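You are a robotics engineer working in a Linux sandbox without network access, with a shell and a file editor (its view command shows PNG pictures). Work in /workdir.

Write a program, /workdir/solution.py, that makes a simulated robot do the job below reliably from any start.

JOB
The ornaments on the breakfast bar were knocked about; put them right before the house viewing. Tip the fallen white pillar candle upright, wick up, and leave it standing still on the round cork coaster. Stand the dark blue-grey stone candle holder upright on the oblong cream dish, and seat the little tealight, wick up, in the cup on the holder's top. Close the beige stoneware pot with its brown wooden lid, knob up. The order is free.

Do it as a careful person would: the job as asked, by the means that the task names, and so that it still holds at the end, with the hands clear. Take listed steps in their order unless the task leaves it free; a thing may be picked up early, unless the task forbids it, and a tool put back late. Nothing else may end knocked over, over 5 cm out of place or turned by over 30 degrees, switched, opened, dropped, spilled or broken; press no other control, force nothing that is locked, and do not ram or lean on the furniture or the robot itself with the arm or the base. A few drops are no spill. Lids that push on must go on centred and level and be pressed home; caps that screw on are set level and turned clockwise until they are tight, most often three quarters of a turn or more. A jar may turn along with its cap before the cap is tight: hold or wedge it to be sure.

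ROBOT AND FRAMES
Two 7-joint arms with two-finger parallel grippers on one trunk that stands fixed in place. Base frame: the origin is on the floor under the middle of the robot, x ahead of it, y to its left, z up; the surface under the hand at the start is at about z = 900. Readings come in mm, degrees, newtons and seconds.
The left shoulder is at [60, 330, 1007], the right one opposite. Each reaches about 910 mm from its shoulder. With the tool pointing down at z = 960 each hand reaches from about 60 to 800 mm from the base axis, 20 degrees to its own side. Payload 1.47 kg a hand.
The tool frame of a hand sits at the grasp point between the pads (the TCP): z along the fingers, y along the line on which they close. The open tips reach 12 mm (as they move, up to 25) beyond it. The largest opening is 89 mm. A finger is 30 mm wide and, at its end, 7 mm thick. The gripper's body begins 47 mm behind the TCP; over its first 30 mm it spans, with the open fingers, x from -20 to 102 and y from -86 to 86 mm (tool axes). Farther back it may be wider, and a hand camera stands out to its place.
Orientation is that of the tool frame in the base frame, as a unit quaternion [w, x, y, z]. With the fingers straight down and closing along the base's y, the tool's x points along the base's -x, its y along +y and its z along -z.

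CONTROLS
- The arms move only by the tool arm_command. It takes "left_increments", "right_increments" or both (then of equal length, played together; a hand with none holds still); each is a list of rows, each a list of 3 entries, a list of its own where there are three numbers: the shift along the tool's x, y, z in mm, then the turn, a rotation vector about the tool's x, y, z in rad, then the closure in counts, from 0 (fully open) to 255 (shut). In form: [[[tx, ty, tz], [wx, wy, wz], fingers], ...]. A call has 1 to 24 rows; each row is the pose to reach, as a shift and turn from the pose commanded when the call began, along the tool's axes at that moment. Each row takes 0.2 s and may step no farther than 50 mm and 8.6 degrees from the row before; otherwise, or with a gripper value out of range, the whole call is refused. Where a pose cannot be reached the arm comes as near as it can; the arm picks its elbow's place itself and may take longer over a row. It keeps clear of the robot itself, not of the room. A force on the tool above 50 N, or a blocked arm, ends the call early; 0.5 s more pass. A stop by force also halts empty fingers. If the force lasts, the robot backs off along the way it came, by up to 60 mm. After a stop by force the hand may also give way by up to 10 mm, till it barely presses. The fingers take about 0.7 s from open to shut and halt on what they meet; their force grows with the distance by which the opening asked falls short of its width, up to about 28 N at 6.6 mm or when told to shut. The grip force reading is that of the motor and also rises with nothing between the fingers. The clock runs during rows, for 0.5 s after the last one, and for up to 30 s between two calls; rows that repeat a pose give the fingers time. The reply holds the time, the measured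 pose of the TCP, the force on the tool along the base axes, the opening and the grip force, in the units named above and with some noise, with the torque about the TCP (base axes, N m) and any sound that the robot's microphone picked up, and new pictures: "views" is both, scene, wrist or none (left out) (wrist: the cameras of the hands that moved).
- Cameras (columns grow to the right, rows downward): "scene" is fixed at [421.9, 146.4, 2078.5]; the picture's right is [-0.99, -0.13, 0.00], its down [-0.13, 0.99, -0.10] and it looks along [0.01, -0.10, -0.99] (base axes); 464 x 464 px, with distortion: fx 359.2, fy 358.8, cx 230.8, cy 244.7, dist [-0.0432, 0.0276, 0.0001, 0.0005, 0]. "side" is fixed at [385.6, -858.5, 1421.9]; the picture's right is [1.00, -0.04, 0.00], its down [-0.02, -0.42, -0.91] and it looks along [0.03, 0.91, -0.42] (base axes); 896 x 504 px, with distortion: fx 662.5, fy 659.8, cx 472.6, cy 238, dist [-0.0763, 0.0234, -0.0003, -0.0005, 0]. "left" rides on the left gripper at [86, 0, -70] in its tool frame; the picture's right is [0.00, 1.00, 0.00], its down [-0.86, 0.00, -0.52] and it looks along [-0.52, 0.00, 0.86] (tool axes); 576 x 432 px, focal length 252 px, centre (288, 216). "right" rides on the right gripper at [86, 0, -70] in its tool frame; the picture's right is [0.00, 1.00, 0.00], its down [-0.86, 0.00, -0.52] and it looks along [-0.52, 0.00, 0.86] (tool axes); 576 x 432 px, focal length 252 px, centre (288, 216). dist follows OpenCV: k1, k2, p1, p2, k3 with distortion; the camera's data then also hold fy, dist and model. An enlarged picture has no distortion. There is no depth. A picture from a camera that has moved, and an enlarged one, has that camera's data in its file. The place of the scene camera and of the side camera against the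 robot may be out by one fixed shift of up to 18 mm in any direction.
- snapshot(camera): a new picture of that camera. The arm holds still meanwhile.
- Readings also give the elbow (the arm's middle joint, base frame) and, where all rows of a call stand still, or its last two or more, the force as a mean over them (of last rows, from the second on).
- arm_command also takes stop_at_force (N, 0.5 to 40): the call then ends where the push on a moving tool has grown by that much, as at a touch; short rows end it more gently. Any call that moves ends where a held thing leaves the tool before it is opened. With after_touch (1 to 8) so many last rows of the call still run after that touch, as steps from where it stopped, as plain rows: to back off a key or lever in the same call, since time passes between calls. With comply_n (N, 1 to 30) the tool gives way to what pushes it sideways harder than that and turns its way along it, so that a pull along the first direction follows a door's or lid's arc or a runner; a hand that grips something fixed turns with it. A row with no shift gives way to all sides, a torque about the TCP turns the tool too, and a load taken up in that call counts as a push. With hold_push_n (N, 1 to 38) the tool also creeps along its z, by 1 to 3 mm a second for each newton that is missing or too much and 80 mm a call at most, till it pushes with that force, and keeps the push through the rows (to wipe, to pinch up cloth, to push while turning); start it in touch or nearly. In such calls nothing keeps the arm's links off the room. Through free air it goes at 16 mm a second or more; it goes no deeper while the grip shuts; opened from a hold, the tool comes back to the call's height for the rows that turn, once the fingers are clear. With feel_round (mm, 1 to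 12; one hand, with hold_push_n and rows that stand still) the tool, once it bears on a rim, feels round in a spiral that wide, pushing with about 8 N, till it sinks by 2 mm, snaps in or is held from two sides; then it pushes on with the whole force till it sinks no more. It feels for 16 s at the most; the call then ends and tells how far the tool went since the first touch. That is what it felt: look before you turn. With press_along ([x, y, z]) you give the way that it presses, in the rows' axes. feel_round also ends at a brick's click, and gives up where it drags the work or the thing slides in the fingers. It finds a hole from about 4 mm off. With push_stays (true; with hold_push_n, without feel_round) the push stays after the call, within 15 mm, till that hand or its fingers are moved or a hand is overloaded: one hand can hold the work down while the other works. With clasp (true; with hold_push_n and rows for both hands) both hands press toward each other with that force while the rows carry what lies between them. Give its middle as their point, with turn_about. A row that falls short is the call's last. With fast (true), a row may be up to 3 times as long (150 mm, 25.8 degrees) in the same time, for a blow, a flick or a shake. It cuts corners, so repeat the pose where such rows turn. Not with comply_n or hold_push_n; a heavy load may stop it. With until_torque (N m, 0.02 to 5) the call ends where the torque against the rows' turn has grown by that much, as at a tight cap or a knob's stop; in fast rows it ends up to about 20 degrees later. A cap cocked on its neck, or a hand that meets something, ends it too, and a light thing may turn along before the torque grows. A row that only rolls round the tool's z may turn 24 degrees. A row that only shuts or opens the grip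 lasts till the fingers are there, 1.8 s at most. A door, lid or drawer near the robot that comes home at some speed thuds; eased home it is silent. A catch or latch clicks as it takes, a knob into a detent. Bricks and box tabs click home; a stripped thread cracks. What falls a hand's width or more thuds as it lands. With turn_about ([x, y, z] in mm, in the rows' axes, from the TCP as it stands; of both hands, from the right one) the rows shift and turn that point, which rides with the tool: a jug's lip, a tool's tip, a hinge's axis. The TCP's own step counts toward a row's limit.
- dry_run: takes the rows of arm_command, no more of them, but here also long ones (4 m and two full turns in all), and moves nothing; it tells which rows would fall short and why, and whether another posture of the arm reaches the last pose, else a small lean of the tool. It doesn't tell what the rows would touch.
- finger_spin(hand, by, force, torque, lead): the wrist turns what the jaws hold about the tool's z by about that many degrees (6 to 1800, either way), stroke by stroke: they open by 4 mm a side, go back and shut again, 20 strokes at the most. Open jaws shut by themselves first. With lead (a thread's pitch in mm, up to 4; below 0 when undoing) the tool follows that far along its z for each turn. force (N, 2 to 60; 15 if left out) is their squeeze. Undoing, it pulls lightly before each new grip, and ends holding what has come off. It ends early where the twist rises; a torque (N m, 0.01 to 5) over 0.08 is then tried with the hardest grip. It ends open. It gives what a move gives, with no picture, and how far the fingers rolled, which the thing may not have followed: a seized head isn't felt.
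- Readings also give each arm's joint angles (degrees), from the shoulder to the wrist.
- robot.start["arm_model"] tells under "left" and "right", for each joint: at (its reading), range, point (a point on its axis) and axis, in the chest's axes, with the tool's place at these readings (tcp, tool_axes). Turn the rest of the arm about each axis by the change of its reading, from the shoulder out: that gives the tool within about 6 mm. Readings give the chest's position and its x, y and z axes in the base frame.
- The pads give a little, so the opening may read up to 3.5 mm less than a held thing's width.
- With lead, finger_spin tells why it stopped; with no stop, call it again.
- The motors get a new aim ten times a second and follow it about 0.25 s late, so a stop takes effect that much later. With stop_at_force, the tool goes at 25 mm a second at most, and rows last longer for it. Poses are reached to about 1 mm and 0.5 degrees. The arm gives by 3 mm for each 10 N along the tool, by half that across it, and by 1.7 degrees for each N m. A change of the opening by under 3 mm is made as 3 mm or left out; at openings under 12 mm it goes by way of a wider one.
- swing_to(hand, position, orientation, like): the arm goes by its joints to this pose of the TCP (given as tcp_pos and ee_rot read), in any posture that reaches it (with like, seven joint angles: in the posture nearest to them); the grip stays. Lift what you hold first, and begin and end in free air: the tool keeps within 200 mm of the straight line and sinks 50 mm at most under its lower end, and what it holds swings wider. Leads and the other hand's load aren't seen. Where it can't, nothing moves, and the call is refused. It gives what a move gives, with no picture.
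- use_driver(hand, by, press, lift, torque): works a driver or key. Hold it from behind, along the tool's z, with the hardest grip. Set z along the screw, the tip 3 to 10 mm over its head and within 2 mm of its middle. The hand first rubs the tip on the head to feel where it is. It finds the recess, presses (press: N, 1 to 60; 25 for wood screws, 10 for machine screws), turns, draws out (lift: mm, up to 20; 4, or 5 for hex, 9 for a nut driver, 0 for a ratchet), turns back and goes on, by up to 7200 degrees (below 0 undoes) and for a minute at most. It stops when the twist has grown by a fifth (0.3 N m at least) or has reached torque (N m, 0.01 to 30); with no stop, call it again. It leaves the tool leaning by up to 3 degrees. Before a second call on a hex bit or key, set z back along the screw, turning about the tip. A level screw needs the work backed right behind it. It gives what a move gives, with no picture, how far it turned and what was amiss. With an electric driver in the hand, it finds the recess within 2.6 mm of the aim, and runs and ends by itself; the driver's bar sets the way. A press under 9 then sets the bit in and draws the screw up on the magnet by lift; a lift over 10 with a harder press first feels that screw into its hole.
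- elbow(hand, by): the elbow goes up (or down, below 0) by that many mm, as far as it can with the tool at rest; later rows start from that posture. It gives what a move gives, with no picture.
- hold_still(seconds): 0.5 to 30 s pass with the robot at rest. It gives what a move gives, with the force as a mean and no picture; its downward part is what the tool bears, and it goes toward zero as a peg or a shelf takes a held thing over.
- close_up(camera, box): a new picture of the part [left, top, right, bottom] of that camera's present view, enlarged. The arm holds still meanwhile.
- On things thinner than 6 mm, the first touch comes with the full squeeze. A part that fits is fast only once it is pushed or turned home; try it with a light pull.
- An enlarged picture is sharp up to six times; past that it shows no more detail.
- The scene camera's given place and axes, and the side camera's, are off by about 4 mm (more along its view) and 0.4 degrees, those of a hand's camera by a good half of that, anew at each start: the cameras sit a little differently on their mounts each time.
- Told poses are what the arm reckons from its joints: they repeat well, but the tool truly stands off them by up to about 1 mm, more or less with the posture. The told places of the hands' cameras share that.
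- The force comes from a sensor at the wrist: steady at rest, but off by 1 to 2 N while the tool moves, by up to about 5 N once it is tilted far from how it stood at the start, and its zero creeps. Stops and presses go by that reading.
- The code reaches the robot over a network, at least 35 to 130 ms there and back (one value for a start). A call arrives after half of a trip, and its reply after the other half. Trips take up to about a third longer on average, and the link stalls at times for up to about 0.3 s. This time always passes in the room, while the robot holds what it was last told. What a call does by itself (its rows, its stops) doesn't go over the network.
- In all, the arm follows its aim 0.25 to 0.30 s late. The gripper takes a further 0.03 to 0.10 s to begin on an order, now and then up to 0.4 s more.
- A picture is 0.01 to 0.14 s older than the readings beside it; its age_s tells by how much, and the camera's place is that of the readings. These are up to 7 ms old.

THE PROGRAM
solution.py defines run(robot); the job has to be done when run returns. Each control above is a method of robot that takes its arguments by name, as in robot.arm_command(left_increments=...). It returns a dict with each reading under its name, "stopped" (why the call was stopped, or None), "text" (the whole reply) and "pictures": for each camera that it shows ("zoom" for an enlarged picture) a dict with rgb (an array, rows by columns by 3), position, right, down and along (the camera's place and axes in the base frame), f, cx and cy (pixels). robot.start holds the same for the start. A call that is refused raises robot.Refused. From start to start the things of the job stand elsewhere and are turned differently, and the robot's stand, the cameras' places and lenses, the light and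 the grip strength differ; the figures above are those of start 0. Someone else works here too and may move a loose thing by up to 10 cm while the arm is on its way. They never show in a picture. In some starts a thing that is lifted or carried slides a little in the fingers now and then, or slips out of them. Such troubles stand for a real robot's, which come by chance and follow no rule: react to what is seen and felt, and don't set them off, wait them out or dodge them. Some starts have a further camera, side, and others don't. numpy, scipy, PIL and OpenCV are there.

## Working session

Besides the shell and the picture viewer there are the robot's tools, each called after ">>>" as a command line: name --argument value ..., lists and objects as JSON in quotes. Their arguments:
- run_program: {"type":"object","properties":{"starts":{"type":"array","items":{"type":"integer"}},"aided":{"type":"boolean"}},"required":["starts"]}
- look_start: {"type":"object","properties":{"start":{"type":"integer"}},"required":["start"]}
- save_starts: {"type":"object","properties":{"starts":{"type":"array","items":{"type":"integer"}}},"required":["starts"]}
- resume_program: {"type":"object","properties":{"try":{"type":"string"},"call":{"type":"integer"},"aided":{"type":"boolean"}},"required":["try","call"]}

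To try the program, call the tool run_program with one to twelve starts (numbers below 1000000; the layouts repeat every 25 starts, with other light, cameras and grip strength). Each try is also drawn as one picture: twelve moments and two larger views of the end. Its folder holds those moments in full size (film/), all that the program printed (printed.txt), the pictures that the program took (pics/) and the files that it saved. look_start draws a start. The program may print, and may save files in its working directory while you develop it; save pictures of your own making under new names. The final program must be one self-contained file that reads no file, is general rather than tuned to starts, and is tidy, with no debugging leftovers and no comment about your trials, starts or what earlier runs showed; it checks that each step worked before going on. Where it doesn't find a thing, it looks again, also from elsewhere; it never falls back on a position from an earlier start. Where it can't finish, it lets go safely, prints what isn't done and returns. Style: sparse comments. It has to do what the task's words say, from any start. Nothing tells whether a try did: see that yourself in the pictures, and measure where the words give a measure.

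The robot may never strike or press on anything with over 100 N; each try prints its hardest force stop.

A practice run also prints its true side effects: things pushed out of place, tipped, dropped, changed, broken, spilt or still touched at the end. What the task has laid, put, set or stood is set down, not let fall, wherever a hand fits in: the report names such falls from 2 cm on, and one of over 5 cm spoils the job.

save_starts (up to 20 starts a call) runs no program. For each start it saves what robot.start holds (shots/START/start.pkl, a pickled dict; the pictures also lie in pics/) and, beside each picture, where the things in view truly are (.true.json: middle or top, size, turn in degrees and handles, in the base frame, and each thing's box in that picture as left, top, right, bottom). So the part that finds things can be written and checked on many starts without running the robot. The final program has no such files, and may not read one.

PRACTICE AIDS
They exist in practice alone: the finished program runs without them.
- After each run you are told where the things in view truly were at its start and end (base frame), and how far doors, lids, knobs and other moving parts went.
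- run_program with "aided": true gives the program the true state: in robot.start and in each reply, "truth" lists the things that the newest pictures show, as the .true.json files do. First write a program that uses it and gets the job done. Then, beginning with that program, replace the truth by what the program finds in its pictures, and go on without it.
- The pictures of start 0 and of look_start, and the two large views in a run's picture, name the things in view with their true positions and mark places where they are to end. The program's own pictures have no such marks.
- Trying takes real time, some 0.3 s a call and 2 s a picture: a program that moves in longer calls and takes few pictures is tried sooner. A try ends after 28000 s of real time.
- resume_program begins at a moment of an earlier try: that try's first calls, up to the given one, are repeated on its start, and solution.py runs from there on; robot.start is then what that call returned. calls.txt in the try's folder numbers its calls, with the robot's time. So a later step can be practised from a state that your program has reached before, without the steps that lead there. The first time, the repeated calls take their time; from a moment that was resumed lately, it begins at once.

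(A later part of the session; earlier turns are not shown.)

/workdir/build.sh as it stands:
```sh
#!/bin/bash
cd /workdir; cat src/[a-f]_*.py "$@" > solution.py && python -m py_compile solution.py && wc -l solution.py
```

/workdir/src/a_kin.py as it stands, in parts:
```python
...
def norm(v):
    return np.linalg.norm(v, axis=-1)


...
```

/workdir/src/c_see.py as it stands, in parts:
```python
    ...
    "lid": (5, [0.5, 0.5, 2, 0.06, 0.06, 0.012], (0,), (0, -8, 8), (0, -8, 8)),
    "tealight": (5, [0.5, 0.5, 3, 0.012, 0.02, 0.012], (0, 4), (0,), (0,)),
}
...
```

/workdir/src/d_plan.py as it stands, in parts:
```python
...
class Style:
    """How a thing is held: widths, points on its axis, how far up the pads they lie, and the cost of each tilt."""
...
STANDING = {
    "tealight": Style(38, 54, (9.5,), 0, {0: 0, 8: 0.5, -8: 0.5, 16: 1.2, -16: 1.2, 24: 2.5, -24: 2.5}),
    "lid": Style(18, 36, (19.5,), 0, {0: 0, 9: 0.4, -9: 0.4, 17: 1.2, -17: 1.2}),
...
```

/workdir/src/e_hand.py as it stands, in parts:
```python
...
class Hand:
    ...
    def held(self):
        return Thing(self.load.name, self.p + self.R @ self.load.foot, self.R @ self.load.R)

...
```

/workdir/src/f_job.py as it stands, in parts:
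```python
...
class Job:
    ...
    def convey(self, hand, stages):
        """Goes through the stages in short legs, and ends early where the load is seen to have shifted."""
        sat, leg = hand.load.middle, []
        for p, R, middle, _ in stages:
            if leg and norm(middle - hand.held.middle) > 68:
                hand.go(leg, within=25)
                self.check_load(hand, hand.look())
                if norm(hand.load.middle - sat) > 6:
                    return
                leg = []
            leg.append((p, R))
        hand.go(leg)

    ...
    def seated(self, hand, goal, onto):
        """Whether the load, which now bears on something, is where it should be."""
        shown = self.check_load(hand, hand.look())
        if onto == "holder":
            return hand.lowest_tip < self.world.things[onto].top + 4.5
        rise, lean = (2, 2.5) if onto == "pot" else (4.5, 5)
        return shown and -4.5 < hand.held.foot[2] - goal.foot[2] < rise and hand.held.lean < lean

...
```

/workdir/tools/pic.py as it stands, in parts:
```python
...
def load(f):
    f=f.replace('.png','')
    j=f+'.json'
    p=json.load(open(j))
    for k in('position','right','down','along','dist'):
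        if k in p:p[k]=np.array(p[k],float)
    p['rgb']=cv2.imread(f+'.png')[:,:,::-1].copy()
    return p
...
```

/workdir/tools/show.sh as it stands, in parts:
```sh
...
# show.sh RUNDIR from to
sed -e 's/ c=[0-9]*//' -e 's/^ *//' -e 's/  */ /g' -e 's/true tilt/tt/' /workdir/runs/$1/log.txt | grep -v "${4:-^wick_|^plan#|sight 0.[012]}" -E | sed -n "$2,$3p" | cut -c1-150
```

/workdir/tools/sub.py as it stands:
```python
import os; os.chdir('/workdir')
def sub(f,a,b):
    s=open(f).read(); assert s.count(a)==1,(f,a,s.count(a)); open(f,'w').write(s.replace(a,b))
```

```bash
cd /workdir && cat > /tmp/e2.py <<'EOF'
exec(open('tools/sub.py').read())
sub('src/f_job.py', '''        """Goes through the stages in short legs, and ends early where the load is seen to have shifted."""
        sat, leg = hand.load.middle, []
        for p, R, middle, _ in stages:
            if leg and norm(middle - hand.held.middle) > 68:
''', '''        """Goes through the stages; a tall load, which would drag if it slid down, is checked on the way."""
        sat, leg = hand.load.middle, []
        for p, R, middle, _ in stages:
            if leg and hand.load.height > 50 and norm(middle - hand.held.middle) > 105:
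''')
sub('src/d_plan.py', 'Style(38, 54, (9.5,), 0,', 'Style(38, 54, (5.5,), 0,')
sub('src/f_job.py', "self.world.things[onto].top + 4.5", "self.world.things[onto].top + 3.8")
sub('src/c_see.py', '[0.5, 0.5, 3, 0.012, 0.02, 0.012], (0, 4), (0,), (0,))', '[0.5, 0.5, 3, 0.012, 0.02, 0.012], (0, 4, 8), (0,), (0,))')
EOF
python /tmp/e2.py && ./build.sh dev/spy.py; grep -n "" runs/025_start73/log.txt | sed -e 's/ c=[0-9]*//' -e 's/  */ /g' | awk '/tealight>holder/{f=1} f' | cut -c1-170 | head -24; for r in runs/0{16,18,24,25}_start*; do [ -f $r/log.txt ] && grep -hE "in_grip.*(candle|holder)" $r/log.txt | awk -v r=$r '{for(i=1;i<=NF;i++) if($i=="moved" && $(i+1)>3 && $(i+1)<9) print r, $0}' | sed -e 's/ c=[0-9]*//' -e 's/  */ /g' | cut -c6-130; done | head -20
```

```text
1438 solution.py
132: plan#90 t=562 tealight>holder right cost 0.3 yaw 75 tilt 0
133:next_plan#90 t=562 == tealight>holder right cost 0.3 yaw 75 tilt 0
134: rating 0.54 tealight [495.4 11.6 907.5] lean 0.0 ERR [ 0.4 -0.4 -0.5] true tilt 0
135: rating 0.57 tealight [495.1 11. 907.6] lean 0.0 ERR [ 0.1 -1. -0.4] true tilt 0
136:take#92 t=587 width 38.1 tealight [494.2 11.3 907.7] lean 0.4 ERR [ 0.2 -0.7 -1.3] true tilt 0
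137:in_grip#93 t=589 0.51 moved 2.0 tealight [494.3 11.8 949.8] lean 0.8 ERR [ 0.3 -1.2 -1.2] true tilt 0
138:check_target#93 t=589 0.00 sight 0.08 holder [363.3 -80.6 968.1] lean 0.2 ERR [0.3 1.4 0.1] true tilt 0
139:route#93 t=589 cost 0.2 turn 0 margin 22.0 bow 0
140:in_grip#94 t=591 0.54 moved 2.2 tealight [478.3 0.7 978.9] lean 0.8 ERR [ 0.3 -0.3 -1.1] true tilt 0
141: stop: the held thing left the tool [460.9, -12.3, 1039.4] F [0.2, -0.1, -0.3] w 25.9 
142:Setback: stopped in row 4 (right hand): the held thing left the tool
143: confirmed#96 t=604 coas 0.43/2 pot 0.32/3 dish 0.67/1 cand 0.61/1 lid 0.55/4 hold 0.52/2 teal 0.02/7
144: confirmed#102 t=653 coas 0.48/2 pot 0.38/1 dish 0.73/0 cand 0.67/2 lid 0.50/2 hold 0.57/1 teal 0.01/4
145: search#102 t=653 0.57 0.25* 0.22* 0.21* 0.21* 0.20* 0.16* 0.16* 0.13* 0.13* 0.12* 0.11* 0.03* tealight [463.8 -12.6 907.5] lean 0.0 ERR [ 0.8 0.4 -0.5] true tilt 0
146:survey#102 t=653 undone tealight
147: plan#102 t=653 tealight>holder right cost 0.3 yaw 75 tilt 0
148:next_plan#102 t=653 == tealight>holder right cost 0.3 yaw 75 tilt 0
149: rating 0.54 tealight [463.1 -12.8 907.5] lean 0.0 ERR [ 0.1 0.2 -0.5] true tilt 0
150: rating 0.58 tealight [463.3 -13.3 907.8] lean 0.0 ERR [ 0.3 -0.3 -0.2] true tilt 0
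151:take#104 t=681 width 37.6 tealight [464.1 -13.5 907.8] lean 0.5 ERR [ 0.1 -0.5 -1.2] true tilt 0
152:in_grip#105 t=684 0.60 moved 0.2 tealight [ 464.2 -13.4 1010.5] lean 0.6 ERR [ 0.2 -0.4 -0.5] true tilt 0
153:check_target#105 t=684 0.48 sight 0.25 holder [363.3 -80.6 968.1] lean 0.2 ERR [0.3 1.4 0.1] true tilt 0
154:route#105 t=684 cost 0.2 turn 0 margin 22.0 bow 0
155:in_grip#106 t=686 0.60 moved 0.5 tealight [ 426.3 -38.4 1058.5] lean 0.6 ERR [ 0.3 -0.4 -0.5] true tilt 0
016_start37 in_grip#17 t=111 0.57 moved 3.3 candle [496.3 335.8 981.9] lean 11.6 ERR [ 0.3 1.8 -0.1] true tilt 10
016_start44 in_grip#17 t=108 0.47 moved 3.8 candle [ 688.3 110.2 1012.7] lean 1.3 ERR [1.3 0.2 0.7] true tilt 2
018_start32 in_grip#19 t=120 0.58 moved 6.0 candle [568. 360. 976.4] lean 15.6 ERR [0. 2. 0.4] true tilt 14
024_start65 in_grip#20 t=124 0.61 moved 6.0 candle [611.2 361.2 989.6] lean 0.1 ERR [-0.8 -0.8 0.6] true tilt 0
```

>>> run_program --starts '[55,73,80,81,82,83,84,85,86,87,88,89]' --aided true

```text
start 55: the program ran to its end; ended at 473 s after 181 calls; force stops 0; side effects: none; picture: runs/026_start55/film.png
truly, at the start (base frame, mm): pillar candle middle [556.0, 55.0, 934.0], turned -2.0 degrees; coaster middle [677.0, 177.0, 903.0], turned -172.0 degrees; stone candle holder middle [684.0, -322.0, 962.0], turned -68.0 degrees; butter dish middle [348.0, -172.0, 908.0], turned 103.0 degrees; tealight middle [470.0, 348.0, 908.0], turned 17.0 degrees; candle holder cup top [684.0, -322.0, 1007.0], turned -90.0 degrees; wooden lid middle [550.0, -85.0, 916.0], turned -89.0 degrees; stoneware pot middle [425.0, 212.0, 937.0], turned 144.0 degrees; leaf bunch middle [750.0, -370.0, 1092.0], turned -90.0 degrees
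truly, at the end (base frame, mm): pillar candle middle [678.0, 178.0, 965.0], turned -104.0 degrees; coaster middle [681.0, 176.0, 903.0], turned -173.0 degrees; stone candle holder middle [348.0, -173.0, 968.0], turned 22.0 degrees; butter dish middle [348.0, -172.0, 908.0], turned 103.0 degrees; tealight middle [349.0, -173.0, 1022.0], turned 18.0 degrees; candle holder cup top [348.0, -173.0, 1013.0], turned 0.0 degrees; wooden lid middle [426.0, 211.0, 986.0], turned -87.0 degrees; stoneware pot middle [425.0, 212.0, 937.0], turned 144.0 degrees; leaf bunch middle [750.0, -370.0, 1092.0], turned -90.0 degrees; teaspoon middle [615.0, 510.0, 907.0], turned -82.0 degrees
All is in place. setbacks 1

start 73: the program ran to its end; ended at 481 s after 182 calls; force stops 0; side effects: none; picture: runs/026_start73/film.png
truly, at the start (base frame, mm): pillar candle middle [634.0, -1.0, 934.0], turned -2.0 degrees; coaster middle [488.0, 487.0, 903.0], turned -164.0 degrees; stone candle holder middle [734.0, -372.0, 962.0], turned -68.0 degrees; butter dish middle [363.0, -81.0, 908.0], turned -12.0 degrees; tealight middle [495.0, 12.0, 908.0], turned 179.0 degrees; candle holder cup top [734.0, -372.0, 1007.0], turned -90.0 degrees; wooden lid middle [600.0, -135.0, 916.0], turned -89.0 degrees; stoneware pot middle [319.0, 149.0, 937.0], turned -175.0 degrees
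truly, at the end (base frame, mm): pillar candle middle [488.0, 486.0, 965.0], turned -36.0 degrees; coaster middle [488.0, 487.0, 903.0], turned -164.0 degrees; stone candle holder middle [362.0, -79.0, 968.0], turned 4.0 degrees; butter dish middle [363.0, -81.0, 908.0], turned -12.0 degrees; tealight middle [361.0, -79.0, 1022.0], turned 176.0 degrees; candle holder cup top [362.0, -79.0, 1013.0], turned -18.0 degrees; wooden lid middle [319.0, 148.0, 986.0], turned -90.0 degrees; stoneware pot middle [319.0, 149.0, 937.0], turned -175.0 degrees; leaf bunch middle [800.0, -420.0, 1092.0], turned -90.0 degrees
truly, parts that move: kettle switch turns from 0 (shut) to 14 (open) degrees: 0 at the start, 0 to 0 on the way, 0 at the end
All is in place. setbacks 1

start 80: the program did not end by itself; ended at 124 s after 37 calls; force stops 0; side effects: pillar candle is still touched; picture: runs/026_start80/film.png
truly, at the start (base frame, mm): pillar candle middle [556.0, 55.0, 934.0], turned -2.0 degrees; coaster middle [677.0, 177.0, 903.0], turned -172.0 degrees; stone candle holder middle [684.0, -322.0, 962.0], turned -68.0 degrees; butter dish middle [348.0, -172.0, 908.0], turned 103.0 degrees; tealight middle [470.0, 348.0, 908.0], turned 17.0 degrees; candle holder cup top [684.0, -322.0, 1007.0], turned -90.0 degrees; wooden lid middle [550.0, -85.0, 916.0], turned -89.0 degrees; stoneware pot middle [425.0, 212.0, 937.0], turned 144.0 degrees; leaf bunch middle [750.0, -370.0, 1092.0], turned -90.0 degrees
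truly, at the end (base frame, mm): pillar candle middle [557.0, 55.0, 934.0], turned -2.0 degrees; coaster middle [677.0, 177.0, 903.0], turned -172.0 degrees; stone candle holder middle [684.0, -322.0, 962.0], turned -68.0 degrees; butter dish middle [348.0, -172.0, 908.0], turned 103.0 degrees; tealight middle [470.0, 348.0, 908.0], turned 17.0 degrees; candle holder cup top [684.0, -322.0, 1007.0], turned -90.0 degrees; wooden lid middle [550.0, -85.0, 916.0], turned -89.0 degrees; stoneware pot middle [425.0, 212.0, 937.0], turned 144.0 degrees; mug middle [720.0, 330.0, 947.0], turned -120.0 degrees; leaf bunch middle [750.0, -370.0, 1092.0], turned -90.0 degrees; squat vase middle [768.0, -240.0, 988.0], turned -90.0 degrees; teaspoon middle [615.0, 510.0, 907.0], turned -82.0 degrees; mug middle [730.0, 470.0, 947.0], turned -70.0 degrees

start 81: the program ran to its end; ended at 498 s after 179 calls; force stops 0; side effects: none; picture: runs/026_start81/film.png
truly, at the start (base frame, mm): pillar candle middle [620.0, -8.0, 934.0], turned -1.0 degrees; coaster middle [633.0, 216.0, 903.0], turned -167.0 degrees; stone candle holder middle [734.0, -372.0, 962.0], turned -68.0 degrees; butter dish middle [380.0, 103.0, 908.0], turned -55.0 degrees; tealight middle [741.0, 143.0, 908.0], turned -24.0 degrees; candle holder cup top [734.0, -372.0, 1007.0], turned -90.0 degrees; wooden lid middle [600.0, -135.0, 916.0], turned -89.0 degrees; stoneware pot middle [550.0, 86.0, 937.0], turned -23.0 degrees
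truly, at the end (base frame, mm): pillar candle middle [637.0, 217.0, 965.0], turned -125.0 degrees; coaster middle [633.0, 216.0, 903.0], turned -167.0 degrees; stone candle holder middle [380.0, 103.0, 968.0], turned 26.0 degrees; butter dish middle [380.0, 103.0, 908.0], turned -55.0 degrees; tealight middle [379.0, 104.0, 1022.0], turned -25.0 degrees; candle holder cup top [380.0, 103.0, 1013.0], turned 4.0 degrees; wooden lid middle [550.0, 85.0, 986.0], turned -90.0 degrees; stoneware pot middle [550.0, 86.0, 937.0], turned -23.0 degrees; leaf bunch middle [800.0, -420.0, 1092.0], turned -90.0 degrees
All is in place. setbacks 0

start 82: the simulator could not run this start; take another

start 83: the program ran to its end; ended at 448 s after 169 calls; force stops 0; side effects: none; picture: runs/026_start83/film.png
truly, at the start (base frame, mm): pillar candle middle [556.0, 5.0, 934.0], turned -2.0 degrees; coaster middle [535.0, 304.0, 903.0], turned -42.0 degrees; stone candle holder middle [684.0, -372.0, 962.0], turned -68.0 degrees; butter dish middle [305.0, -129.0, 908.0], turned 179.0 degrees; tealight middle [663.0, 122.0, 908.0], turned -67.0 degrees; candle holder cup top [684.0, -372.0, 1007.0], turned -90.0 degrees; wooden lid middle [550.0, -135.0, 916.0], turned -89.0 degrees; stoneware pot middle [429.0, 172.0, 937.0], turned 167.0 degrees
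truly, at the end (base frame, mm): pillar candle middle [536.0, 305.0, 965.0], turned -81.0 degrees; coaster middle [536.0, 303.0, 903.0], turned -42.0 degrees; stone candle holder middle [309.0, -131.0, 968.0], turned 21.0 degrees; butter dish middle [305.0, -129.0, 908.0], turned 179.0 degrees; tealight middle [309.0, -131.0, 1022.0], turned -122.0 degrees; candle holder cup top [309.0, -131.0, 1013.0], turned -1.0 degrees; wooden lid middle [429.0, 171.0, 986.0], turned -89.0 degrees; stoneware pot middle [429.0, 172.0, 937.0], turned 167.0 degrees; leaf bunch middle [750.0, -420.0, 1092.0], turned -90.0 degrees; teaspoon middle [615.0, 460.0, 907.0], turned -82.0 degrees
All is in place. setbacks 0

start 84: the program ran to its end; ended at 417 s after 147 calls; force stops 0; side effects: none; picture: runs/026_start84/film.png
truly, at the start (base frame, mm): pillar candle middle [556.0, 55.0, 934.0], turned -2.0 degrees; coaster middle [447.0, 213.0, 903.0], turned -165.0 degrees; stone candle holder middle [684.0, -322.0, 962.0], turned -68.0 degrees; butter dish middle [338.0, -135.0, 908.0], turned -147.0 degrees; tealight middle [612.0, 216.0, 908.0], turned -36.0 degrees; candle holder cup top [684.0, -322.0, 1007.0], turned -90.0 degrees; wooden lid middle [550.0, -85.0, 916.0], turned -89.0 degrees; stoneware pot middle [433.0, 403.0, 937.0], turned 102.0 degrees
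truly, at the end (base frame, mm): pillar candle middle [447.0, 214.0, 965.0], turned -82.0 degrees; coaster middle [447.0, 212.0, 903.0], turned -165.0 degrees; stone candle holder middle [338.0, -134.0, 968.0], turned 24.0 degrees; butter dish middle [338.0, -135.0, 908.0], turned -147.0 degrees; tealight middle [338.0, -136.0, 1022.0], turned -37.0 degrees; candle holder cup top [338.0, -134.0, 1013.0], turned 2.0 degrees; wooden lid middle [433.0, 403.0, 986.0], turned -90.0 degrees; stoneware pot middle [433.0, 403.0, 937.0], turned 102.0 degrees; leaf bunch middle [750.0, -370.0, 1092.0], turned -90.0 degrees; teaspoon middle [615.0, 510.0, 907.0], turned -82.0 degrees
All is in place. setbacks 0

start 85: the program ran to its end; ended at 576 s after 204 calls; force stops 0; side effects: none; picture: runs/026_start85/film.png
truly, at the start (base frame, mm): pillar candle middle [556.0, 5.0, 934.0], turned -2.0 degrees; coaster middle [517.0, 287.0, 903.0], turned 173.0 degrees; stone candle holder middle [684.0, -372.0, 962.0], turned -68.0 degrees; butter dish middle [378.0, -73.0, 908.0], turned 90.0 degrees; tealight middle [761.0, 77.0, 908.0], turned 25.0 degrees; candle holder cup top [684.0, -372.0, 1007.0], turned -90.0 degrees; wooden lid middle [550.0, -135.0, 916.0], turned -89.0 degrees; stoneware pot middle [404.0, 369.0, 937.0], turned 179.0 degrees
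truly, at the end (base frame, mm): pillar candle middle [518.0, 289.0, 965.0], turned -81.0 degrees; coaster middle [518.0, 287.0, 903.0], turned 173.0 degrees; stone candle holder middle [377.0, -70.0, 968.0], turned 22.0 degrees; butter dish middle [378.0, -73.0, 908.0], turned 90.0 degrees; tealight middle [377.0, -71.0, 1022.0], turned 30.0 degrees; candle holder cup top [377.0, -70.0, 1013.0], turned 0.0 degrees; wooden lid middle [405.0, 369.0, 986.0], turned -90.0 degrees; stoneware pot middle [404.0, 369.0, 937.0], turned 179.0 degrees; leaf bunch middle [750.0, -420.0, 1092.0], turned -90.0 degrees; teaspoon middle [615.0, 460.0, 907.0], turned -82.0 degrees
All is in place. setbacks 0

start 86: the program ran to its end; ended at 429 s after 155 calls; force stops 0; side effects: none; picture: runs/026_start86/film.png
truly, at the start (base frame, mm): pillar candle middle [635.0, 55.0, 934.0], turned 3.0 degrees; coaster middle [553.0, 447.0, 903.0], turned -179.0 degrees; stone candle holder middle [734.0, -322.0, 962.0], turned -68.0 degrees; butter dish middle [465.0, 88.0, 908.0], turned 168.0 degrees; tealight middle [681.0, 108.0, 908.0], turned 179.0 degrees; candle holder cup top [734.0, -322.0, 1007.0], turned -90.0 degrees; wooden lid middle [600.0, -85.0, 916.0], turned -89.0 degrees; stoneware pot middle [381.0, 360.0, 937.0], turned 116.0 degrees
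truly, at the end (base frame, mm): pillar candle middle [554.0, 447.0, 965.0], turned -20.0 degrees; coaster middle [553.0, 447.0, 903.0], turned -179.0 degrees; stone candle holder middle [466.0, 88.0, 968.0], turned 7.0 degrees; butter dish middle [465.0, 88.0, 908.0], turned 168.0 degrees; tealight middle [466.0, 89.0, 1022.0], turned 179.0 degrees; candle holder cup top [466.0, 88.0, 1013.0], turned -15.0 degrees; wooden lid middle [381.0, 360.0, 986.0], turned -90.0 degrees; stoneware pot middle [381.0, 360.0, 937.0], turned 116.0 degrees; leaf bunch middle [800.0, -370.0, 1092.0], turned -90.0 degrees
truly, parts that move: kettle switch turns from 0 (shut) to 14 (open) degrees: 0 at the start, 0 to 0 on the way, 0 at the end
All is in place. setbacks 0

start 87: the program ran to its end; ended at 425 s after 155 calls; force stops 0; side effects: none; picture: runs/026_start87/film.png
truly, at the start (base frame, mm): pillar candle middle [606.0, -44.0, 934.0], turned -2.0 degrees; coaster middle [429.0, 405.0, 903.0], turned 83.0 degrees; stone candle holder middle [734.0, -422.0, 962.0], turned -68.0 degrees; butter dish middle [423.0, -170.0, 908.0], turned -128.0 degrees; tealight middle [624.0, 265.0, 908.0], turned 176.0 degrees; candle holder cup top [734.0, -422.0, 1007.0], turned -90.0 degrees; wooden lid middle [600.0, -185.0, 916.0], turned -89.0 degrees; stoneware pot middle [418.0, 123.0, 937.0], turned 83.0 degrees
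truly, at the end (base frame, mm): pillar candle middle [429.0, 405.0, 965.0], turned -100.0 degrees; coaster middle [429.0, 404.0, 903.0], turned 83.0 degrees; stone candle holder middle [424.0, -170.0, 968.0], turned 4.0 degrees; butter dish middle [423.0, -170.0, 908.0], turned -128.0 degrees; tealight middle [424.0, -170.0, 1022.0], turned 70.0 degrees; candle holder cup top [424.0, -170.0, 1013.0], turned -18.0 degrees; wooden lid middle [419.0, 123.0, 986.0], turned -89.0 degrees; stoneware pot middle [418.0, 123.0, 937.0], turned 83.0 degrees; leaf bunch middle [800.0, -470.0, 1092.0], turned -90.0 degrees
truly, parts that move: kettle switch turns from 0 (shut) to 14 (open) degrees: 0 at the start, 0 to 0 on the way, 0 at the end
All is in place. setbacks 0

start 88: the program ran to its end; ended at 515 s after 174 calls; force stops 0; side effects: none; picture: runs/026_start88/film.png
truly, at the start (base frame, mm): pillar candle middle [605.0, 5.0, 934.0], turned -3.0 degrees; coaster middle [539.0, 77.0, 903.0], turned -67.0 degrees; stone candle holder middle [734.0, -372.0, 962.0], turned -68.0 degrees; butter dish middle [366.0, -105.0, 908.0], turned -71.0 degrees; tealight middle [652.0, -43.0, 908.0], turned -26.0 degrees; candle holder cup top [734.0, -372.0, 1007.0], turned -90.0 degrees; wooden lid middle [600.0, -135.0, 916.0], turned -89.0 degrees; stoneware pot middle [495.0, 338.0, 937.0], turned -74.0 degrees
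truly, at the end (base frame, mm): pillar candle middle [540.0, 77.0, 965.0], turned -106.0 degrees; coaster middle [539.0, 76.0, 903.0], turned -67.0 degrees; stone candle holder middle [366.0, -104.0, 968.0], turned 22.0 degrees; butter dish middle [366.0, -105.0, 908.0], turned -71.0 degrees; tealight middle [366.0, -103.0, 1022.0], turned -30.0 degrees; candle holder cup top [366.0, -104.0, 1013.0], turned 0.0 degrees; wooden lid middle [496.0, 339.0, 986.0], turned -90.0 degrees; stoneware pot middle [495.0, 338.0, 937.0], turned -74.0 degrees; leaf bunch middle [800.0, -420.0, 1092.0], turned -90.0 degrees
All is in place. setbacks 1

start 89: the program ran to its end; ended at 461 s after 165 calls; force stops 0; side effects: none; picture: runs/026_start89/film.png
truly, at the start (base frame, mm): pillar candle middle [556.0, 5.0, 934.0], turned -2.0 degrees; coaster middle [492.0, 208.0, 903.0], turned -88.0 degrees; stone candle holder middle [684.0, -372.0, 962.0], turned -68.0 degrees; butter dish middle [357.0, -150.0, 908.0], turned -169.0 degrees; tealight middle [671.0, 27.0, 908.0], turned 152.0 degrees; candle holder cup top [684.0, -372.0, 1007.0], turned -90.0 degrees; wooden lid middle [550.0, -135.0, 916.0], turned -89.0 degrees; stoneware pot middle [315.0, 119.0, 937.0], turned 26.0 degrees
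truly, at the end (base frame, mm): pillar candle middle [493.0, 208.0, 965.0], turned -82.0 degrees; coaster middle [492.0, 208.0, 903.0], turned -88.0 degrees; stone candle holder middle [359.0, -150.0, 968.0], turned 17.0 degrees; butter dish middle [357.0, -150.0, 908.0], turned -169.0 degrees; tealight middle [359.0, -151.0, 1022.0], turned 148.0 degrees; candle holder cup top [359.0, -150.0, 1013.0], turned -5.0 degrees; wooden lid middle [315.0, 118.0, 986.0], turned -89.0 degrees; stoneware pot middle [315.0, 119.0, 937.0], turned 26.0 degrees; leaf bunch middle [750.0, -420.0, 1092.0], turned -90.0 degrees; teaspoon middle [615.0, 460.0, 907.0], turned -82.0 degrees
All is in place. setbacks 1
```

```bash
cd /workdir; ls -la runs/026_start80 | head -20; cat runs/026_start80/printed.txt | tail; tail -8 runs/026_start80/log.txt | cut -c1-200; tail -6 runs/026_start80/calls.txt | cut -c1-200; grep -h "lower#" runs/026_start*/log.txt | grep tip | sed -e 's/.*c=[0-9]* //' | tr '\n' ';'; grep -H -E "Setback|left the tool" runs/026_start*/log.txt | cut -c1-160
```

```text
total 6832
drwxr-xr-x   4 agent agent    4096 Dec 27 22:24 .
drwxr-xr-x 141 agent agent    4096 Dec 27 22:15 ..
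-rw-r--r--   1 agent agent     712 Jan  1  1970 calls.txt
-rw-r--r--   1 agent agent 5731698 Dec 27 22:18 data2.pkl
drwxr-xr-x   2 agent agent    4096 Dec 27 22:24 film
-rw-r--r--   1 agent agent 1162835 Jan  1  1970 film.png
-rw-r--r--   1 agent agent    1658 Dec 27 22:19 log.txt
drwxr-xr-x   2 agent agent    4096 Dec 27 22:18 pics
-rw-r--r--   1 agent agent       0 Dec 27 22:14 printed.txt
-rw-r--r--   1 agent agent   67897 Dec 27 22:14 solution.py
  wick_vote#15 t=62 c=0 candle right vote 1.0
survey#15 t=62 c=31 undone candle lid holder tealight
  plan#15 t=62 c=1 candle>coaster left cost 0.6 yaw -92 tilt 32
  plan#15 t=62 c=1 lid>pot left cost 0.8 yaw 30 tilt 0
  plan#15 t=62 c=1 holder>dish right cost 2.6 yaw -2 tilt 75
next_plan#15 t=62 c=2 == candle>coaster left cost 0.6 yaw -92 tilt 32
      rating 0.74 candle [556.4  55.4 934. ] lean 90.0 ERR [0.4 0.4 0. ] true tilt 90
      rating 0.72 candle [556.4  55.7 933.5] lean 90.0 ERR [ 0.4  0.7 -0.5] true tilt 90
32 100.5 s arm_command
33 111.3 s arm_command
34 111.3 s snapshot
35 114.9 s arm_command
36 115.0 s snapshot
37 124.0 s arm_command
True foot [-0.7  0.3  9.2] lean 0.5 tip 1.3;True foot [-0.  -0.1 12.9] lean 0.2 tip 0.7;True foot [-0.6 -0.2 14.1] lean 0.1 tip 1.3;True foot [ 0.  -0.1 15.2] lean 0.2 tip 1.2;True foot [-0.6  0.5 13.6] lean 0.4 tip 0.8;True foot [ 0.4 -0.3 15.1] lean 0.6 tip -0.2;True foot [-0.   0.  13.2] lean 0.1 tip 0.4;True foot [-0.3 -0.3 14.8] lean 0.4 tip -0.2;True foot [ 0.7  0.1 16.7] lean 0.1 tip 0.6;True foot [ 0.2  0.2 14.9] lean 0.3 tip 1.4;runs/026_start55/log.txt:Setback: the lid is not where it was seen
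runs/026_start73/log.txt:Setback: stopped in row 10 (right hand): the force on the tool changed by as much as was asked
runs/026_start88/log.txt:Setback: the tealight is not where it was seen
runs/026_start89/log.txt:      stop: the held thing left the tool [603.2, -371.0, 1026.7] F [0.1, 0.0, -0.4] w 52.4 
runs/026_start89/log.txt:Setback: stopped in row 6 (right hand): the held thing left the tool
```

```bash
cd /workdir && grep -c "while " solution.py; grep -B5 -A8 "Setback" runs/026_start73/log.txt | sed -e 's/ c=[0-9]*//' -e 's/  */ /g' | cut -c1-190; sed -n 30,40p runs/026_start55/calls.txt; free -m | head -2; df -h /workdir | tail -1; du -sh runs
```

```text
0
 confirmed#42 t=258 dish 0.69/1 hold 0.46/2 pot 0.33/1 coas 0.42/2 teal 0.54/0 cand 0.61/1 lid 0.56/1
survey#42 t=258 undone holder tealight
 plan#42 t=258 holder>dish right cost 2.3 yaw 0 tilt 75
next_plan#42 t=258 == holder>dish right cost 2.3 yaw 0 tilt 75
 stop: the force on the tool changed by as much [656.0, -372.8, 1024.0] F [-2.9, 1.5, 0.9] w 81.6 
Setback: stopped in row 10 (right hand): the force on the tool changed by as much as was asked
 confirmed#44 t=287 dish 0.69/2 hold 0.00/6 pot 0.32/2 coas 0.42/2 teal 0.55/1 cand 0.62/1 lid 0.56/2
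 confirmed#50 t=341 dish 0.74/0 hold 0.08/4 pot 0.36/0 coas 0.49/2 teal 0.55/1 cand 0.67/2 lid 0.51/1
 search#50 t=341 0.54 0.54 0.50 0.50 0.49 0.49 0.47 0.00* holder [ 699.8 -327.3 961.8] lean 0.0 ERR [-0.2 -0.3 -0.2] true tilt 0
survey#50 t=341 undone holder tealight
 plan#50 t=341 holder>dish right cost 1.3 yaw 42 tilt 75
next_plan#50 t=341 == holder>dish right cost 1.3 yaw 42 tilt 75
 rating 0.56 holder [ 700.9 -326.1 961.7] lean 0.0 ERR [ 0.9 0.9 -0.3] true tilt 0
 rating 0.52 holder [ 700.8 -326.3 961.7] lean 0.0 ERR [ 0.8 0.7 -0.3] true tilt 0
30 99.4 s swing_to
31 100.9 s arm_command
32 111.8 s arm_command
33 112.2 s snapshot
34 116.2 s arm_command
35 116.5 s snapshot
36 118.4 s arm_command
37 120.5 s arm_command
38 120.8 s snapshot
39 124.4 s arm_command
40 124.8 s snapshot
               total        used        free      shared  buff/cache   available
Mem:            3984         295        3769          13          88        3689
/dev/vda        252G  6.9G   75G   9% /
5.3G	runs
```

>>> run_program --starts '[80]' --aided true

```text
start 80: the program ran to its end; ended at 320 s after 153 calls; force stops 0; side effects: none; picture: runs/027_start80/film.png
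truly, at the start (base frame, mm): pillar candle middle [556.0, 55.0, 934.0], turned -2.0 degrees; coaster middle [677.0, 177.0, 903.0], turned -172.0 degrees; stone candle holder middle [684.0, -322.0, 962.0], turned -68.0 degrees; butter dish middle [348.0, -172.0, 908.0], turned 103.0 degrees; tealight middle [470.0, 348.0, 908.0], turned 17.0 degrees; candle holder cup top [684.0, -322.0, 1007.0], turned -90.0 degrees; wooden lid middle [550.0, -85.0, 916.0], turned -89.0 degrees; stoneware pot middle [425.0, 212.0, 937.0], turned 144.0 degrees; leaf bunch middle [750.0, -370.0, 1092.0], turned -90.0 degrees
truly, at the end (base frame, mm): pillar candle middle [678.0, 177.0, 965.0], turned -104.0 degrees; coaster middle [677.0, 176.0, 903.0], turned -172.0 degrees; stone candle holder middle [347.0, -170.0, 968.0], turned -113.0 degrees; butter dish middle [348.0, -172.0, 908.0], turned 103.0 degrees; tealight middle [347.0, -171.0, 1022.0], turned 21.0 degrees; candle holder cup top [347.0, -170.0, 1013.0], turned -135.0 degrees; wooden lid middle [425.0, 211.0, 986.0], turned -89.0 degrees; stoneware pot middle [425.0, 212.0, 937.0], turned 144.0 degrees; leaf bunch middle [750.0, -370.0, 1092.0], turned -90.0 degrees; teaspoon middle [615.0, 510.0, 907.0], turned -82.0 degrees
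All is in place. setbacks 0
```

```bash
cd /workdir && ./build.sh && grep -nE "truth|open\(|pickle|print\(" solution.py; mkdir -p old/src6 && cp src/* old/src6/ && cp solution.py old/final_a.py; rm -f runs/01[0-7]_start*/data2.pkl.bak
```

```text
1360 solution.py
1349:                print(f"Setback: {setback}")
1354:            print(f"Not done: the {name} is not upright in its place on the {GOALS[name].onto}.")
1356:            print("All is in place.")
```

>>> run_program --starts '[100,101,102,103,104,105,106,107,108,109,110,111]'

```text
start 100: the program ran to its end; ended at 586 s after 234 calls; force stops 0; side effects: none; picture: runs/028_start100/film.png
truly, at the start (base frame, mm): pillar candle middle [556.0, 55.0, 934.0], turned -2.0 degrees; coaster middle [458.0, 213.0, 903.0], turned 170.0 degrees; stone candle holder middle [684.0, -322.0, 962.0], turned -68.0 degrees; butter dish middle [307.0, -149.0, 908.0], turned 74.0 degrees; tealight middle [346.0, 290.0, 908.0], turned -75.0 degrees; candle holder cup top [684.0, -322.0, 1007.0], turned -90.0 degrees; wooden lid middle [550.0, -85.0, 916.0], turned -89.0 degrees; stoneware pot middle [441.0, 467.0, 937.0], turned -152.0 degrees; leaf bunch middle [750.0, -370.0, 1092.0], turned -90.0 degrees
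truly, at the end (base frame, mm): pillar candle middle [459.0, 213.0, 965.0], turned -83.0 degrees; coaster middle [458.0, 213.0, 903.0], turned 170.0 degrees; stone candle holder middle [308.0, -150.0, 968.0], turned -96.0 degrees; butter dish middle [307.0, -149.0, 908.0], turned 74.0 degrees; tealight middle [309.0, -149.0, 1022.0], turned -72.0 degrees; candle holder cup top [308.0, -150.0, 1013.0], turned -118.0 degrees; wooden lid middle [438.0, 470.0, 986.0], turned -89.0 degrees; stoneware pot middle [437.0, 471.0, 937.0], turned -153.0 degrees; leaf bunch middle [750.0, -370.0, 1092.0], turned -90.0 degrees; teaspoon middle [615.0, 510.0, 907.0], turned -82.0 degrees
Setback: the lid is not where it was seen
Setback: stopped in row 4 (right hand): the held thing left the tool
All is in place.

start 101: the program ran to its end; ended at 527 s after 206 calls; force stops 0; side effects: none; picture: runs/028_start101/film.png
truly, at the start (base frame, mm): pillar candle middle [607.0, -1.0, 934.0], turned 0.0 degrees; coaster middle [516.0, 287.0, 903.0], turned -167.0 degrees; stone candle holder middle [684.0, -372.0, 962.0], turned -68.0 degrees; butter dish middle [357.0, -94.0, 908.0], turned 53.0 degrees; tealight middle [446.0, 24.0, 908.0], turned -145.0 degrees; candle holder cup top [684.0, -372.0, 1007.0], turned -90.0 degrees; wooden lid middle [550.0, -135.0, 916.0], turned -89.0 degrees; stoneware pot middle [315.0, 427.0, 937.0], turned 35.0 degrees
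truly, at the end (base frame, mm): pillar candle middle [515.0, 288.0, 965.0], turned -113.0 degrees; coaster middle [516.0, 287.0, 903.0], turned -167.0 degrees; stone candle holder middle [356.0, -93.0, 968.0], turned 22.0 degrees; butter dish middle [357.0, -94.0, 908.0], turned 53.0 degrees; tealight middle [356.0, -94.0, 1022.0], turned -147.0 degrees; candle holder cup top [356.0, -93.0, 1013.0], turned 0.0 degrees; wooden lid middle [316.0, 427.0, 986.0], turned -89.0 degrees; stoneware pot middle [315.0, 427.0, 937.0], turned 35.0 degrees; leaf bunch middle [750.0, -420.0, 1092.0], turned -90.0 degrees; teaspoon middle [615.0, 460.0, 907.0], turned -82.0 degrees
Setback: the candle is not where it was seen
All is in place.

start 102: the simulator could not run this start; take another

start 103: the simulator could not run this start; take another

start 104: the program ran to its end; ended at 334 s after 149 calls; force stops 0; side effects: none; picture: runs/028_start104/film.png
truly, at the start (base frame, mm): pillar candle middle [556.0, -45.0, 934.0], turned -2.0 degrees; coaster middle [655.0, 47.0, 903.0], turned -107.0 degrees; stone candle holder middle [684.0, -422.0, 962.0], turned -68.0 degrees; butter dish middle [333.0, -131.0, 908.0], turned 8.0 degrees; tealight middle [448.0, 32.0, 908.0], turned -113.0 degrees; candle holder cup top [684.0, -422.0, 1007.0], turned -90.0 degrees; wooden lid middle [550.0, -185.0, 916.0], turned -89.0 degrees; stoneware pot middle [498.0, 287.0, 937.0], turned -12.0 degrees; sugar bowl lid middle [680.0, 520.0, 976.0], turned -90.0 degrees; sugar bowl middle [680.0, 520.0, 932.0], turned -90.0 degrees; teaspoon middle [615.0, 410.0, 907.0], turned -82.0 degrees; slice of bread middle [604.0, 749.0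, 913.0]; side plate middle [605.0, 750.0, 910.0], turned -90.0 degrees; mug middle [730.0, 370.0, 947.0], turned -70.0 degrees; kettle switch middle [784.0, 582.0, 938.0], turned to 0.0 degrees (shut 0.0, open 14.0)
truly, at the end (base frame, mm): pillar candle middle [656.0, 47.0, 965.0], turned -149.0 degrees; coaster middle [655.0, 46.0, 903.0], turned -107.0 degrees; stone candle holder middle [334.0, -132.0, 968.0], turned 24.0 degrees; butter dish middle [333.0, -131.0, 908.0], turned 8.0 degrees; tealight middle [334.0, -132.0, 1022.0], turned -111.0 degrees; candle holder cup top [334.0, -132.0, 1013.0], turned 2.0 degrees; wooden lid middle [498.0, 288.0, 986.0], turned -90.0 degrees; stoneware pot middle [498.0, 287.0, 937.0], turned -12.0 degrees; leaf bunch middle [750.0, -470.0, 1092.0], turned -90.0 degrees; sugar bowl lid middle [680.0, 520.0, 976.0], turned -90.0 degrees; teaspoon middle [615.0, 410.0, 907.0], turned -82.0 degrees
truly, parts that move: kettle switch turns from 0 (shut) to 14 (open) degrees: 0 at the start, 0 to 0 on the way, 0 at the end
All is in place.

start 105: the simulator could not run this start; take another

start 106: the program ran to its end; ended at 395 s after 178 calls; force stops 0; side effects: none; picture: runs/028_start106/film.png
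truly, at the start (base frame, mm): pillar candle middle [620.0, -8.0, 934.0], turned -1.0 degrees; coaster middle [633.0, 216.0, 903.0], turned -167.0 degrees; stone candle holder middle [734.0, -372.0, 962.0], turned -68.0 degrees; butter dish middle [380.0, 103.0, 908.0], turned -55.0 degrees; tealight middle [741.0, 143.0, 908.0], turned -24.0 degrees; candle holder cup top [734.0, -372.0, 1007.0], turned -90.0 degrees; wooden lid middle [600.0, -135.0, 916.0], turned -89.0 degrees; stoneware pot middle [550.0, 86.0, 937.0], turned -23.0 degrees
truly, at the end (base frame, mm): pillar candle middle [633.0, 216.0, 965.0], turned -126.0 degrees; coaster middle [633.0, 216.0, 903.0], turned -167.0 degrees; stone candle holder middle [382.0, 99.0, 968.0], turned 26.0 degrees; butter dish middle [380.0, 103.0, 908.0], turned -55.0 degrees; tealight middle [381.0, 98.0, 1022.0], turned -24.0 degrees; candle holder cup top [382.0, 99.0, 1013.0], turned 4.0 degrees; wooden lid middle [550.0, 87.0, 986.0], turned -89.0 degrees; stoneware pot middle [550.0, 86.0, 937.0], turned -23.0 degrees; leaf bunch middle [800.0, -420.0, 1092.0], turned -90.0 degrees
All is in place.

start 107: the program ran to its end; ended at 334 s after 152 calls; force stops 0; side effects: none; picture: runs/028_start107/film.png
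truly, at the start (base frame, mm): pillar candle middle [604.0, -45.0, 934.0], turned -2.0 degrees; coaster middle [518.0, 443.0, 903.0], turned -68.0 degrees; stone candle holder middle [734.0, -422.0, 962.0], turned -68.0 degrees; butter dish middle [410.0, -294.0, 908.0], turned -108.0 degrees; tealight middle [557.0, 9.0, 908.0], turned 36.0 degrees; candle holder cup top [734.0, -422.0, 1007.0], turned -90.0 degrees; wooden lid middle [600.0, -185.0, 916.0], turned -89.0 degrees; stoneware pot middle [448.0, 133.0, 937.0], turned -48.0 degrees
truly, at the end (base frame, mm): pillar candle middle [518.0, 443.0, 965.0], turned -120.0 degrees; coaster middle [518.0, 442.0, 903.0], turned -68.0 degrees; stone candle holder middle [409.0, -293.0, 968.0], turned -119.0 degrees; butter dish middle [410.0, -294.0, 908.0], turned -108.0 degrees; tealight middle [409.0, -293.0, 1022.0], turned 31.0 degrees; candle holder cup top [409.0, -293.0, 1013.0], turned -141.0 degrees; wooden lid middle [448.0, 132.0, 986.0], turned -90.0 degrees; stoneware pot middle [448.0, 133.0, 937.0], turned -48.0 degrees; leaf bunch middle [800.0, -470.0, 1092.0], turned -90.0 degrees
truly, parts that move: kettle switch turns from 0 (shut) to 14 (open) degrees: 0 at the start, 0 to 0 on the way, 0 at the end
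All is in place.

start 108: the program ran to its end; ended at 875 s after 335 calls; force stops 0; side effects: salt pot lid was dropped, not set down; picture: runs/028_start108/film.png
truly, at the start (base frame, mm): pillar candle middle [556.0, 5.0, 934.0], turned -2.0 degrees; coaster middle [535.0, 304.0, 903.0], turned -42.0 degrees; stone candle holder middle [684.0, -372.0, 962.0], turned -68.0 degrees; butter dish middle [305.0, -129.0, 908.0], turned 179.0 degrees; tealight middle [663.0, 122.0, 908.0], turned -67.0 degrees; candle holder cup top [684.0, -372.0, 1007.0], turned -90.0 degrees; wooden lid middle [550.0, -135.0, 916.0], turned -89.0 degrees; stoneware pot middle [429.0, 172.0, 937.0], turned 167.0 degrees
truly, at the end (base frame, mm): pillar candle middle [535.0, 304.0, 965.0], turned -82.0 degrees; coaster middle [536.0, 303.0, 903.0], turned -42.0 degrees; stone candle holder middle [305.0, -127.0, 968.0], turned 3.0 degrees; butter dish middle [305.0, -129.0, 908.0], turned 179.0 degrees; tealight middle [304.0, -126.0, 1022.0], turned -85.0 degrees; candle holder cup top [305.0, -127.0, 1013.0], turned -19.0 degrees; wooden lid middle [457.0, 15.0, 916.0], turned 87.0 degrees; stoneware pot middle [429.0, 172.0, 937.0], turned 167.0 degrees; leaf bunch middle [750.0, -420.0, 1092.0], turned -90.0 degrees; teaspoon middle [615.0, 460.0, 907.0], turned -82.0 degrees
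Setback: stopped in row 5 (right hand): the held thing left the tool
Setback: the holder does not come to rest
Not done: the lid is not upright in its place on the pot.

start 109: the program ran to its end; ended at 399 s after 173 calls; force stops 0; side effects: none; picture: runs/028_start109/film.png
truly, at the start (base frame, mm): pillar candle middle [556.0, 55.0, 934.0], turned -2.0 degrees; coaster middle [447.0, 213.0, 903.0], turned -165.0 degrees; stone candle holder middle [684.0, -322.0, 962.0], turned -68.0 degrees; butter dish middle [338.0, -135.0, 908.0], turned -147.0 degrees; tealight middle [612.0, 216.0, 908.0], turned -36.0 degrees; candle holder cup top [684.0, -322.0, 1007.0], turned -90.0 degrees; wooden lid middle [550.0, -85.0, 916.0], turned -89.0 degrees; stoneware pot middle [433.0, 403.0, 937.0], turned 102.0 degrees; leaf bunch middle [750.0, -370.0, 1092.0], turned -90.0 degrees
truly, at the end (base frame, mm): pillar candle middle [448.0, 213.0, 965.0], turned -81.0 degrees; coaster middle [447.0, 212.0, 903.0], turned -165.0 degrees; stone candle holder middle [338.0, -132.0, 968.0], turned -83.0 degrees; butter dish middle [338.0, -135.0, 908.0], turned -147.0 degrees; tealight middle [339.0, -132.0, 1022.0], turned -39.0 degrees; candle holder cup top [338.0, -132.0, 1013.0], turned -105.0 degrees; wooden lid middle [433.0, 403.0, 986.0], turned -89.0 degrees; stoneware pot middle [433.0, 403.0, 937.0], turned 102.0 degrees; leaf bunch middle [750.0, -370.0, 1092.0], turned -90.0 degrees; teaspoon middle [615.0, 510.0, 907.0], turned -82.0 degrees
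Setback: the holder is not where it was seen
All is in place.

start 110: the program ran to its end; ended at 329 s after 148 calls; force stops 0; side effects: none; picture: runs/028_start110/film.png
truly, at the start (base frame, mm): pillar candle middle [556.0, 6.0, 934.0], turned -2.0 degrees; coaster middle [517.0, 287.0, 903.0], turned 173.0 degrees; stone candle holder middle [684.0, -372.0, 962.0], turned -68.0 degrees; butter dish middle [378.0, -73.0, 908.0], turned 90.0 degrees; tealight middle [761.0, 77.0, 908.0], turned 25.0 degrees; candle holder cup top [684.0, -372.0, 1007.0], turned -90.0 degrees; wooden lid middle [550.0, -135.0, 916.0], turned -89.0 degrees; stoneware pot middle [404.0, 369.0, 937.0], turned 179.0 degrees
truly, at the end (base frame, mm): pillar candle middle [517.0, 287.0, 965.0], turned -82.0 degrees; coaster middle [517.0, 286.0, 903.0], turned 173.0 degrees; stone candle holder middle [379.0, -74.0, 968.0], turned 22.0 degrees; butter dish middle [378.0, -73.0, 908.0], turned 90.0 degrees; tealight middle [378.0, -75.0, 1022.0], turned 11.0 degrees; candle holder cup top [379.0, -74.0, 1013.0], turned 0.0 degrees; wooden lid middle [405.0, 369.0, 986.0], turned -90.0 degrees; stoneware pot middle [404.0, 369.0, 937.0], turned 179.0 degrees; leaf bunch middle [750.0, -420.0, 1092.0], turned -90.0 degrees; teaspoon middle [615.0, 460.0, 907.0], turned -82.0 degrees
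All is in place.

start 111: the program ran to its end; ended at 407 s after 182 calls; force stops 0; side effects: none; picture: runs/028_start111/film.png
truly, at the start (base frame, mm): pillar candle middle [635.0, 55.0, 934.0], turned 3.0 degrees; coaster middle [553.0, 447.0, 903.0], turned -179.0 degrees; stone candle holder middle [734.0, -322.0, 962.0], turned -68.0 degrees; butter dish middle [465.0, 88.0, 908.0], turned 168.0 degrees; tealight middle [681.0, 108.0, 908.0], turned 179.0 degrees; candle holder cup top [734.0, -322.0, 1007.0], turned -90.0 degrees; wooden lid middle [600.0, -85.0, 916.0], turned -89.0 degrees; stoneware pot middle [381.0, 360.0, 937.0], turned 116.0 degrees
truly, at the end (base frame, mm): pillar candle middle [553.0, 451.0, 965.0], turned -20.0 degrees; coaster middle [553.0, 447.0, 903.0], turned -180.0 degrees; stone candle holder middle [464.0, 88.0, 968.0], turned -34.0 degrees; butter dish middle [465.0, 88.0, 908.0], turned 168.0 degrees; tealight middle [464.0, 88.0, 1022.0], turned 174.0 degrees; candle holder cup top [464.0, 88.0, 1013.0], turned -56.0 degrees; wooden lid middle [382.0, 360.0, 986.0], turned -90.0 degrees; stoneware pot middle [381.0, 360.0, 937.0], turned 116.0 degrees; leaf bunch middle [800.0, -370.0, 1092.0], turned -90.0 degrees
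truly, parts that move: kettle switch turns from 0 (shut) to 14 (open) degrees: 0 at the start, 0 to 0 on the way, 0 at the end
Setback: the holder is not where it was seen
All is in place.
```

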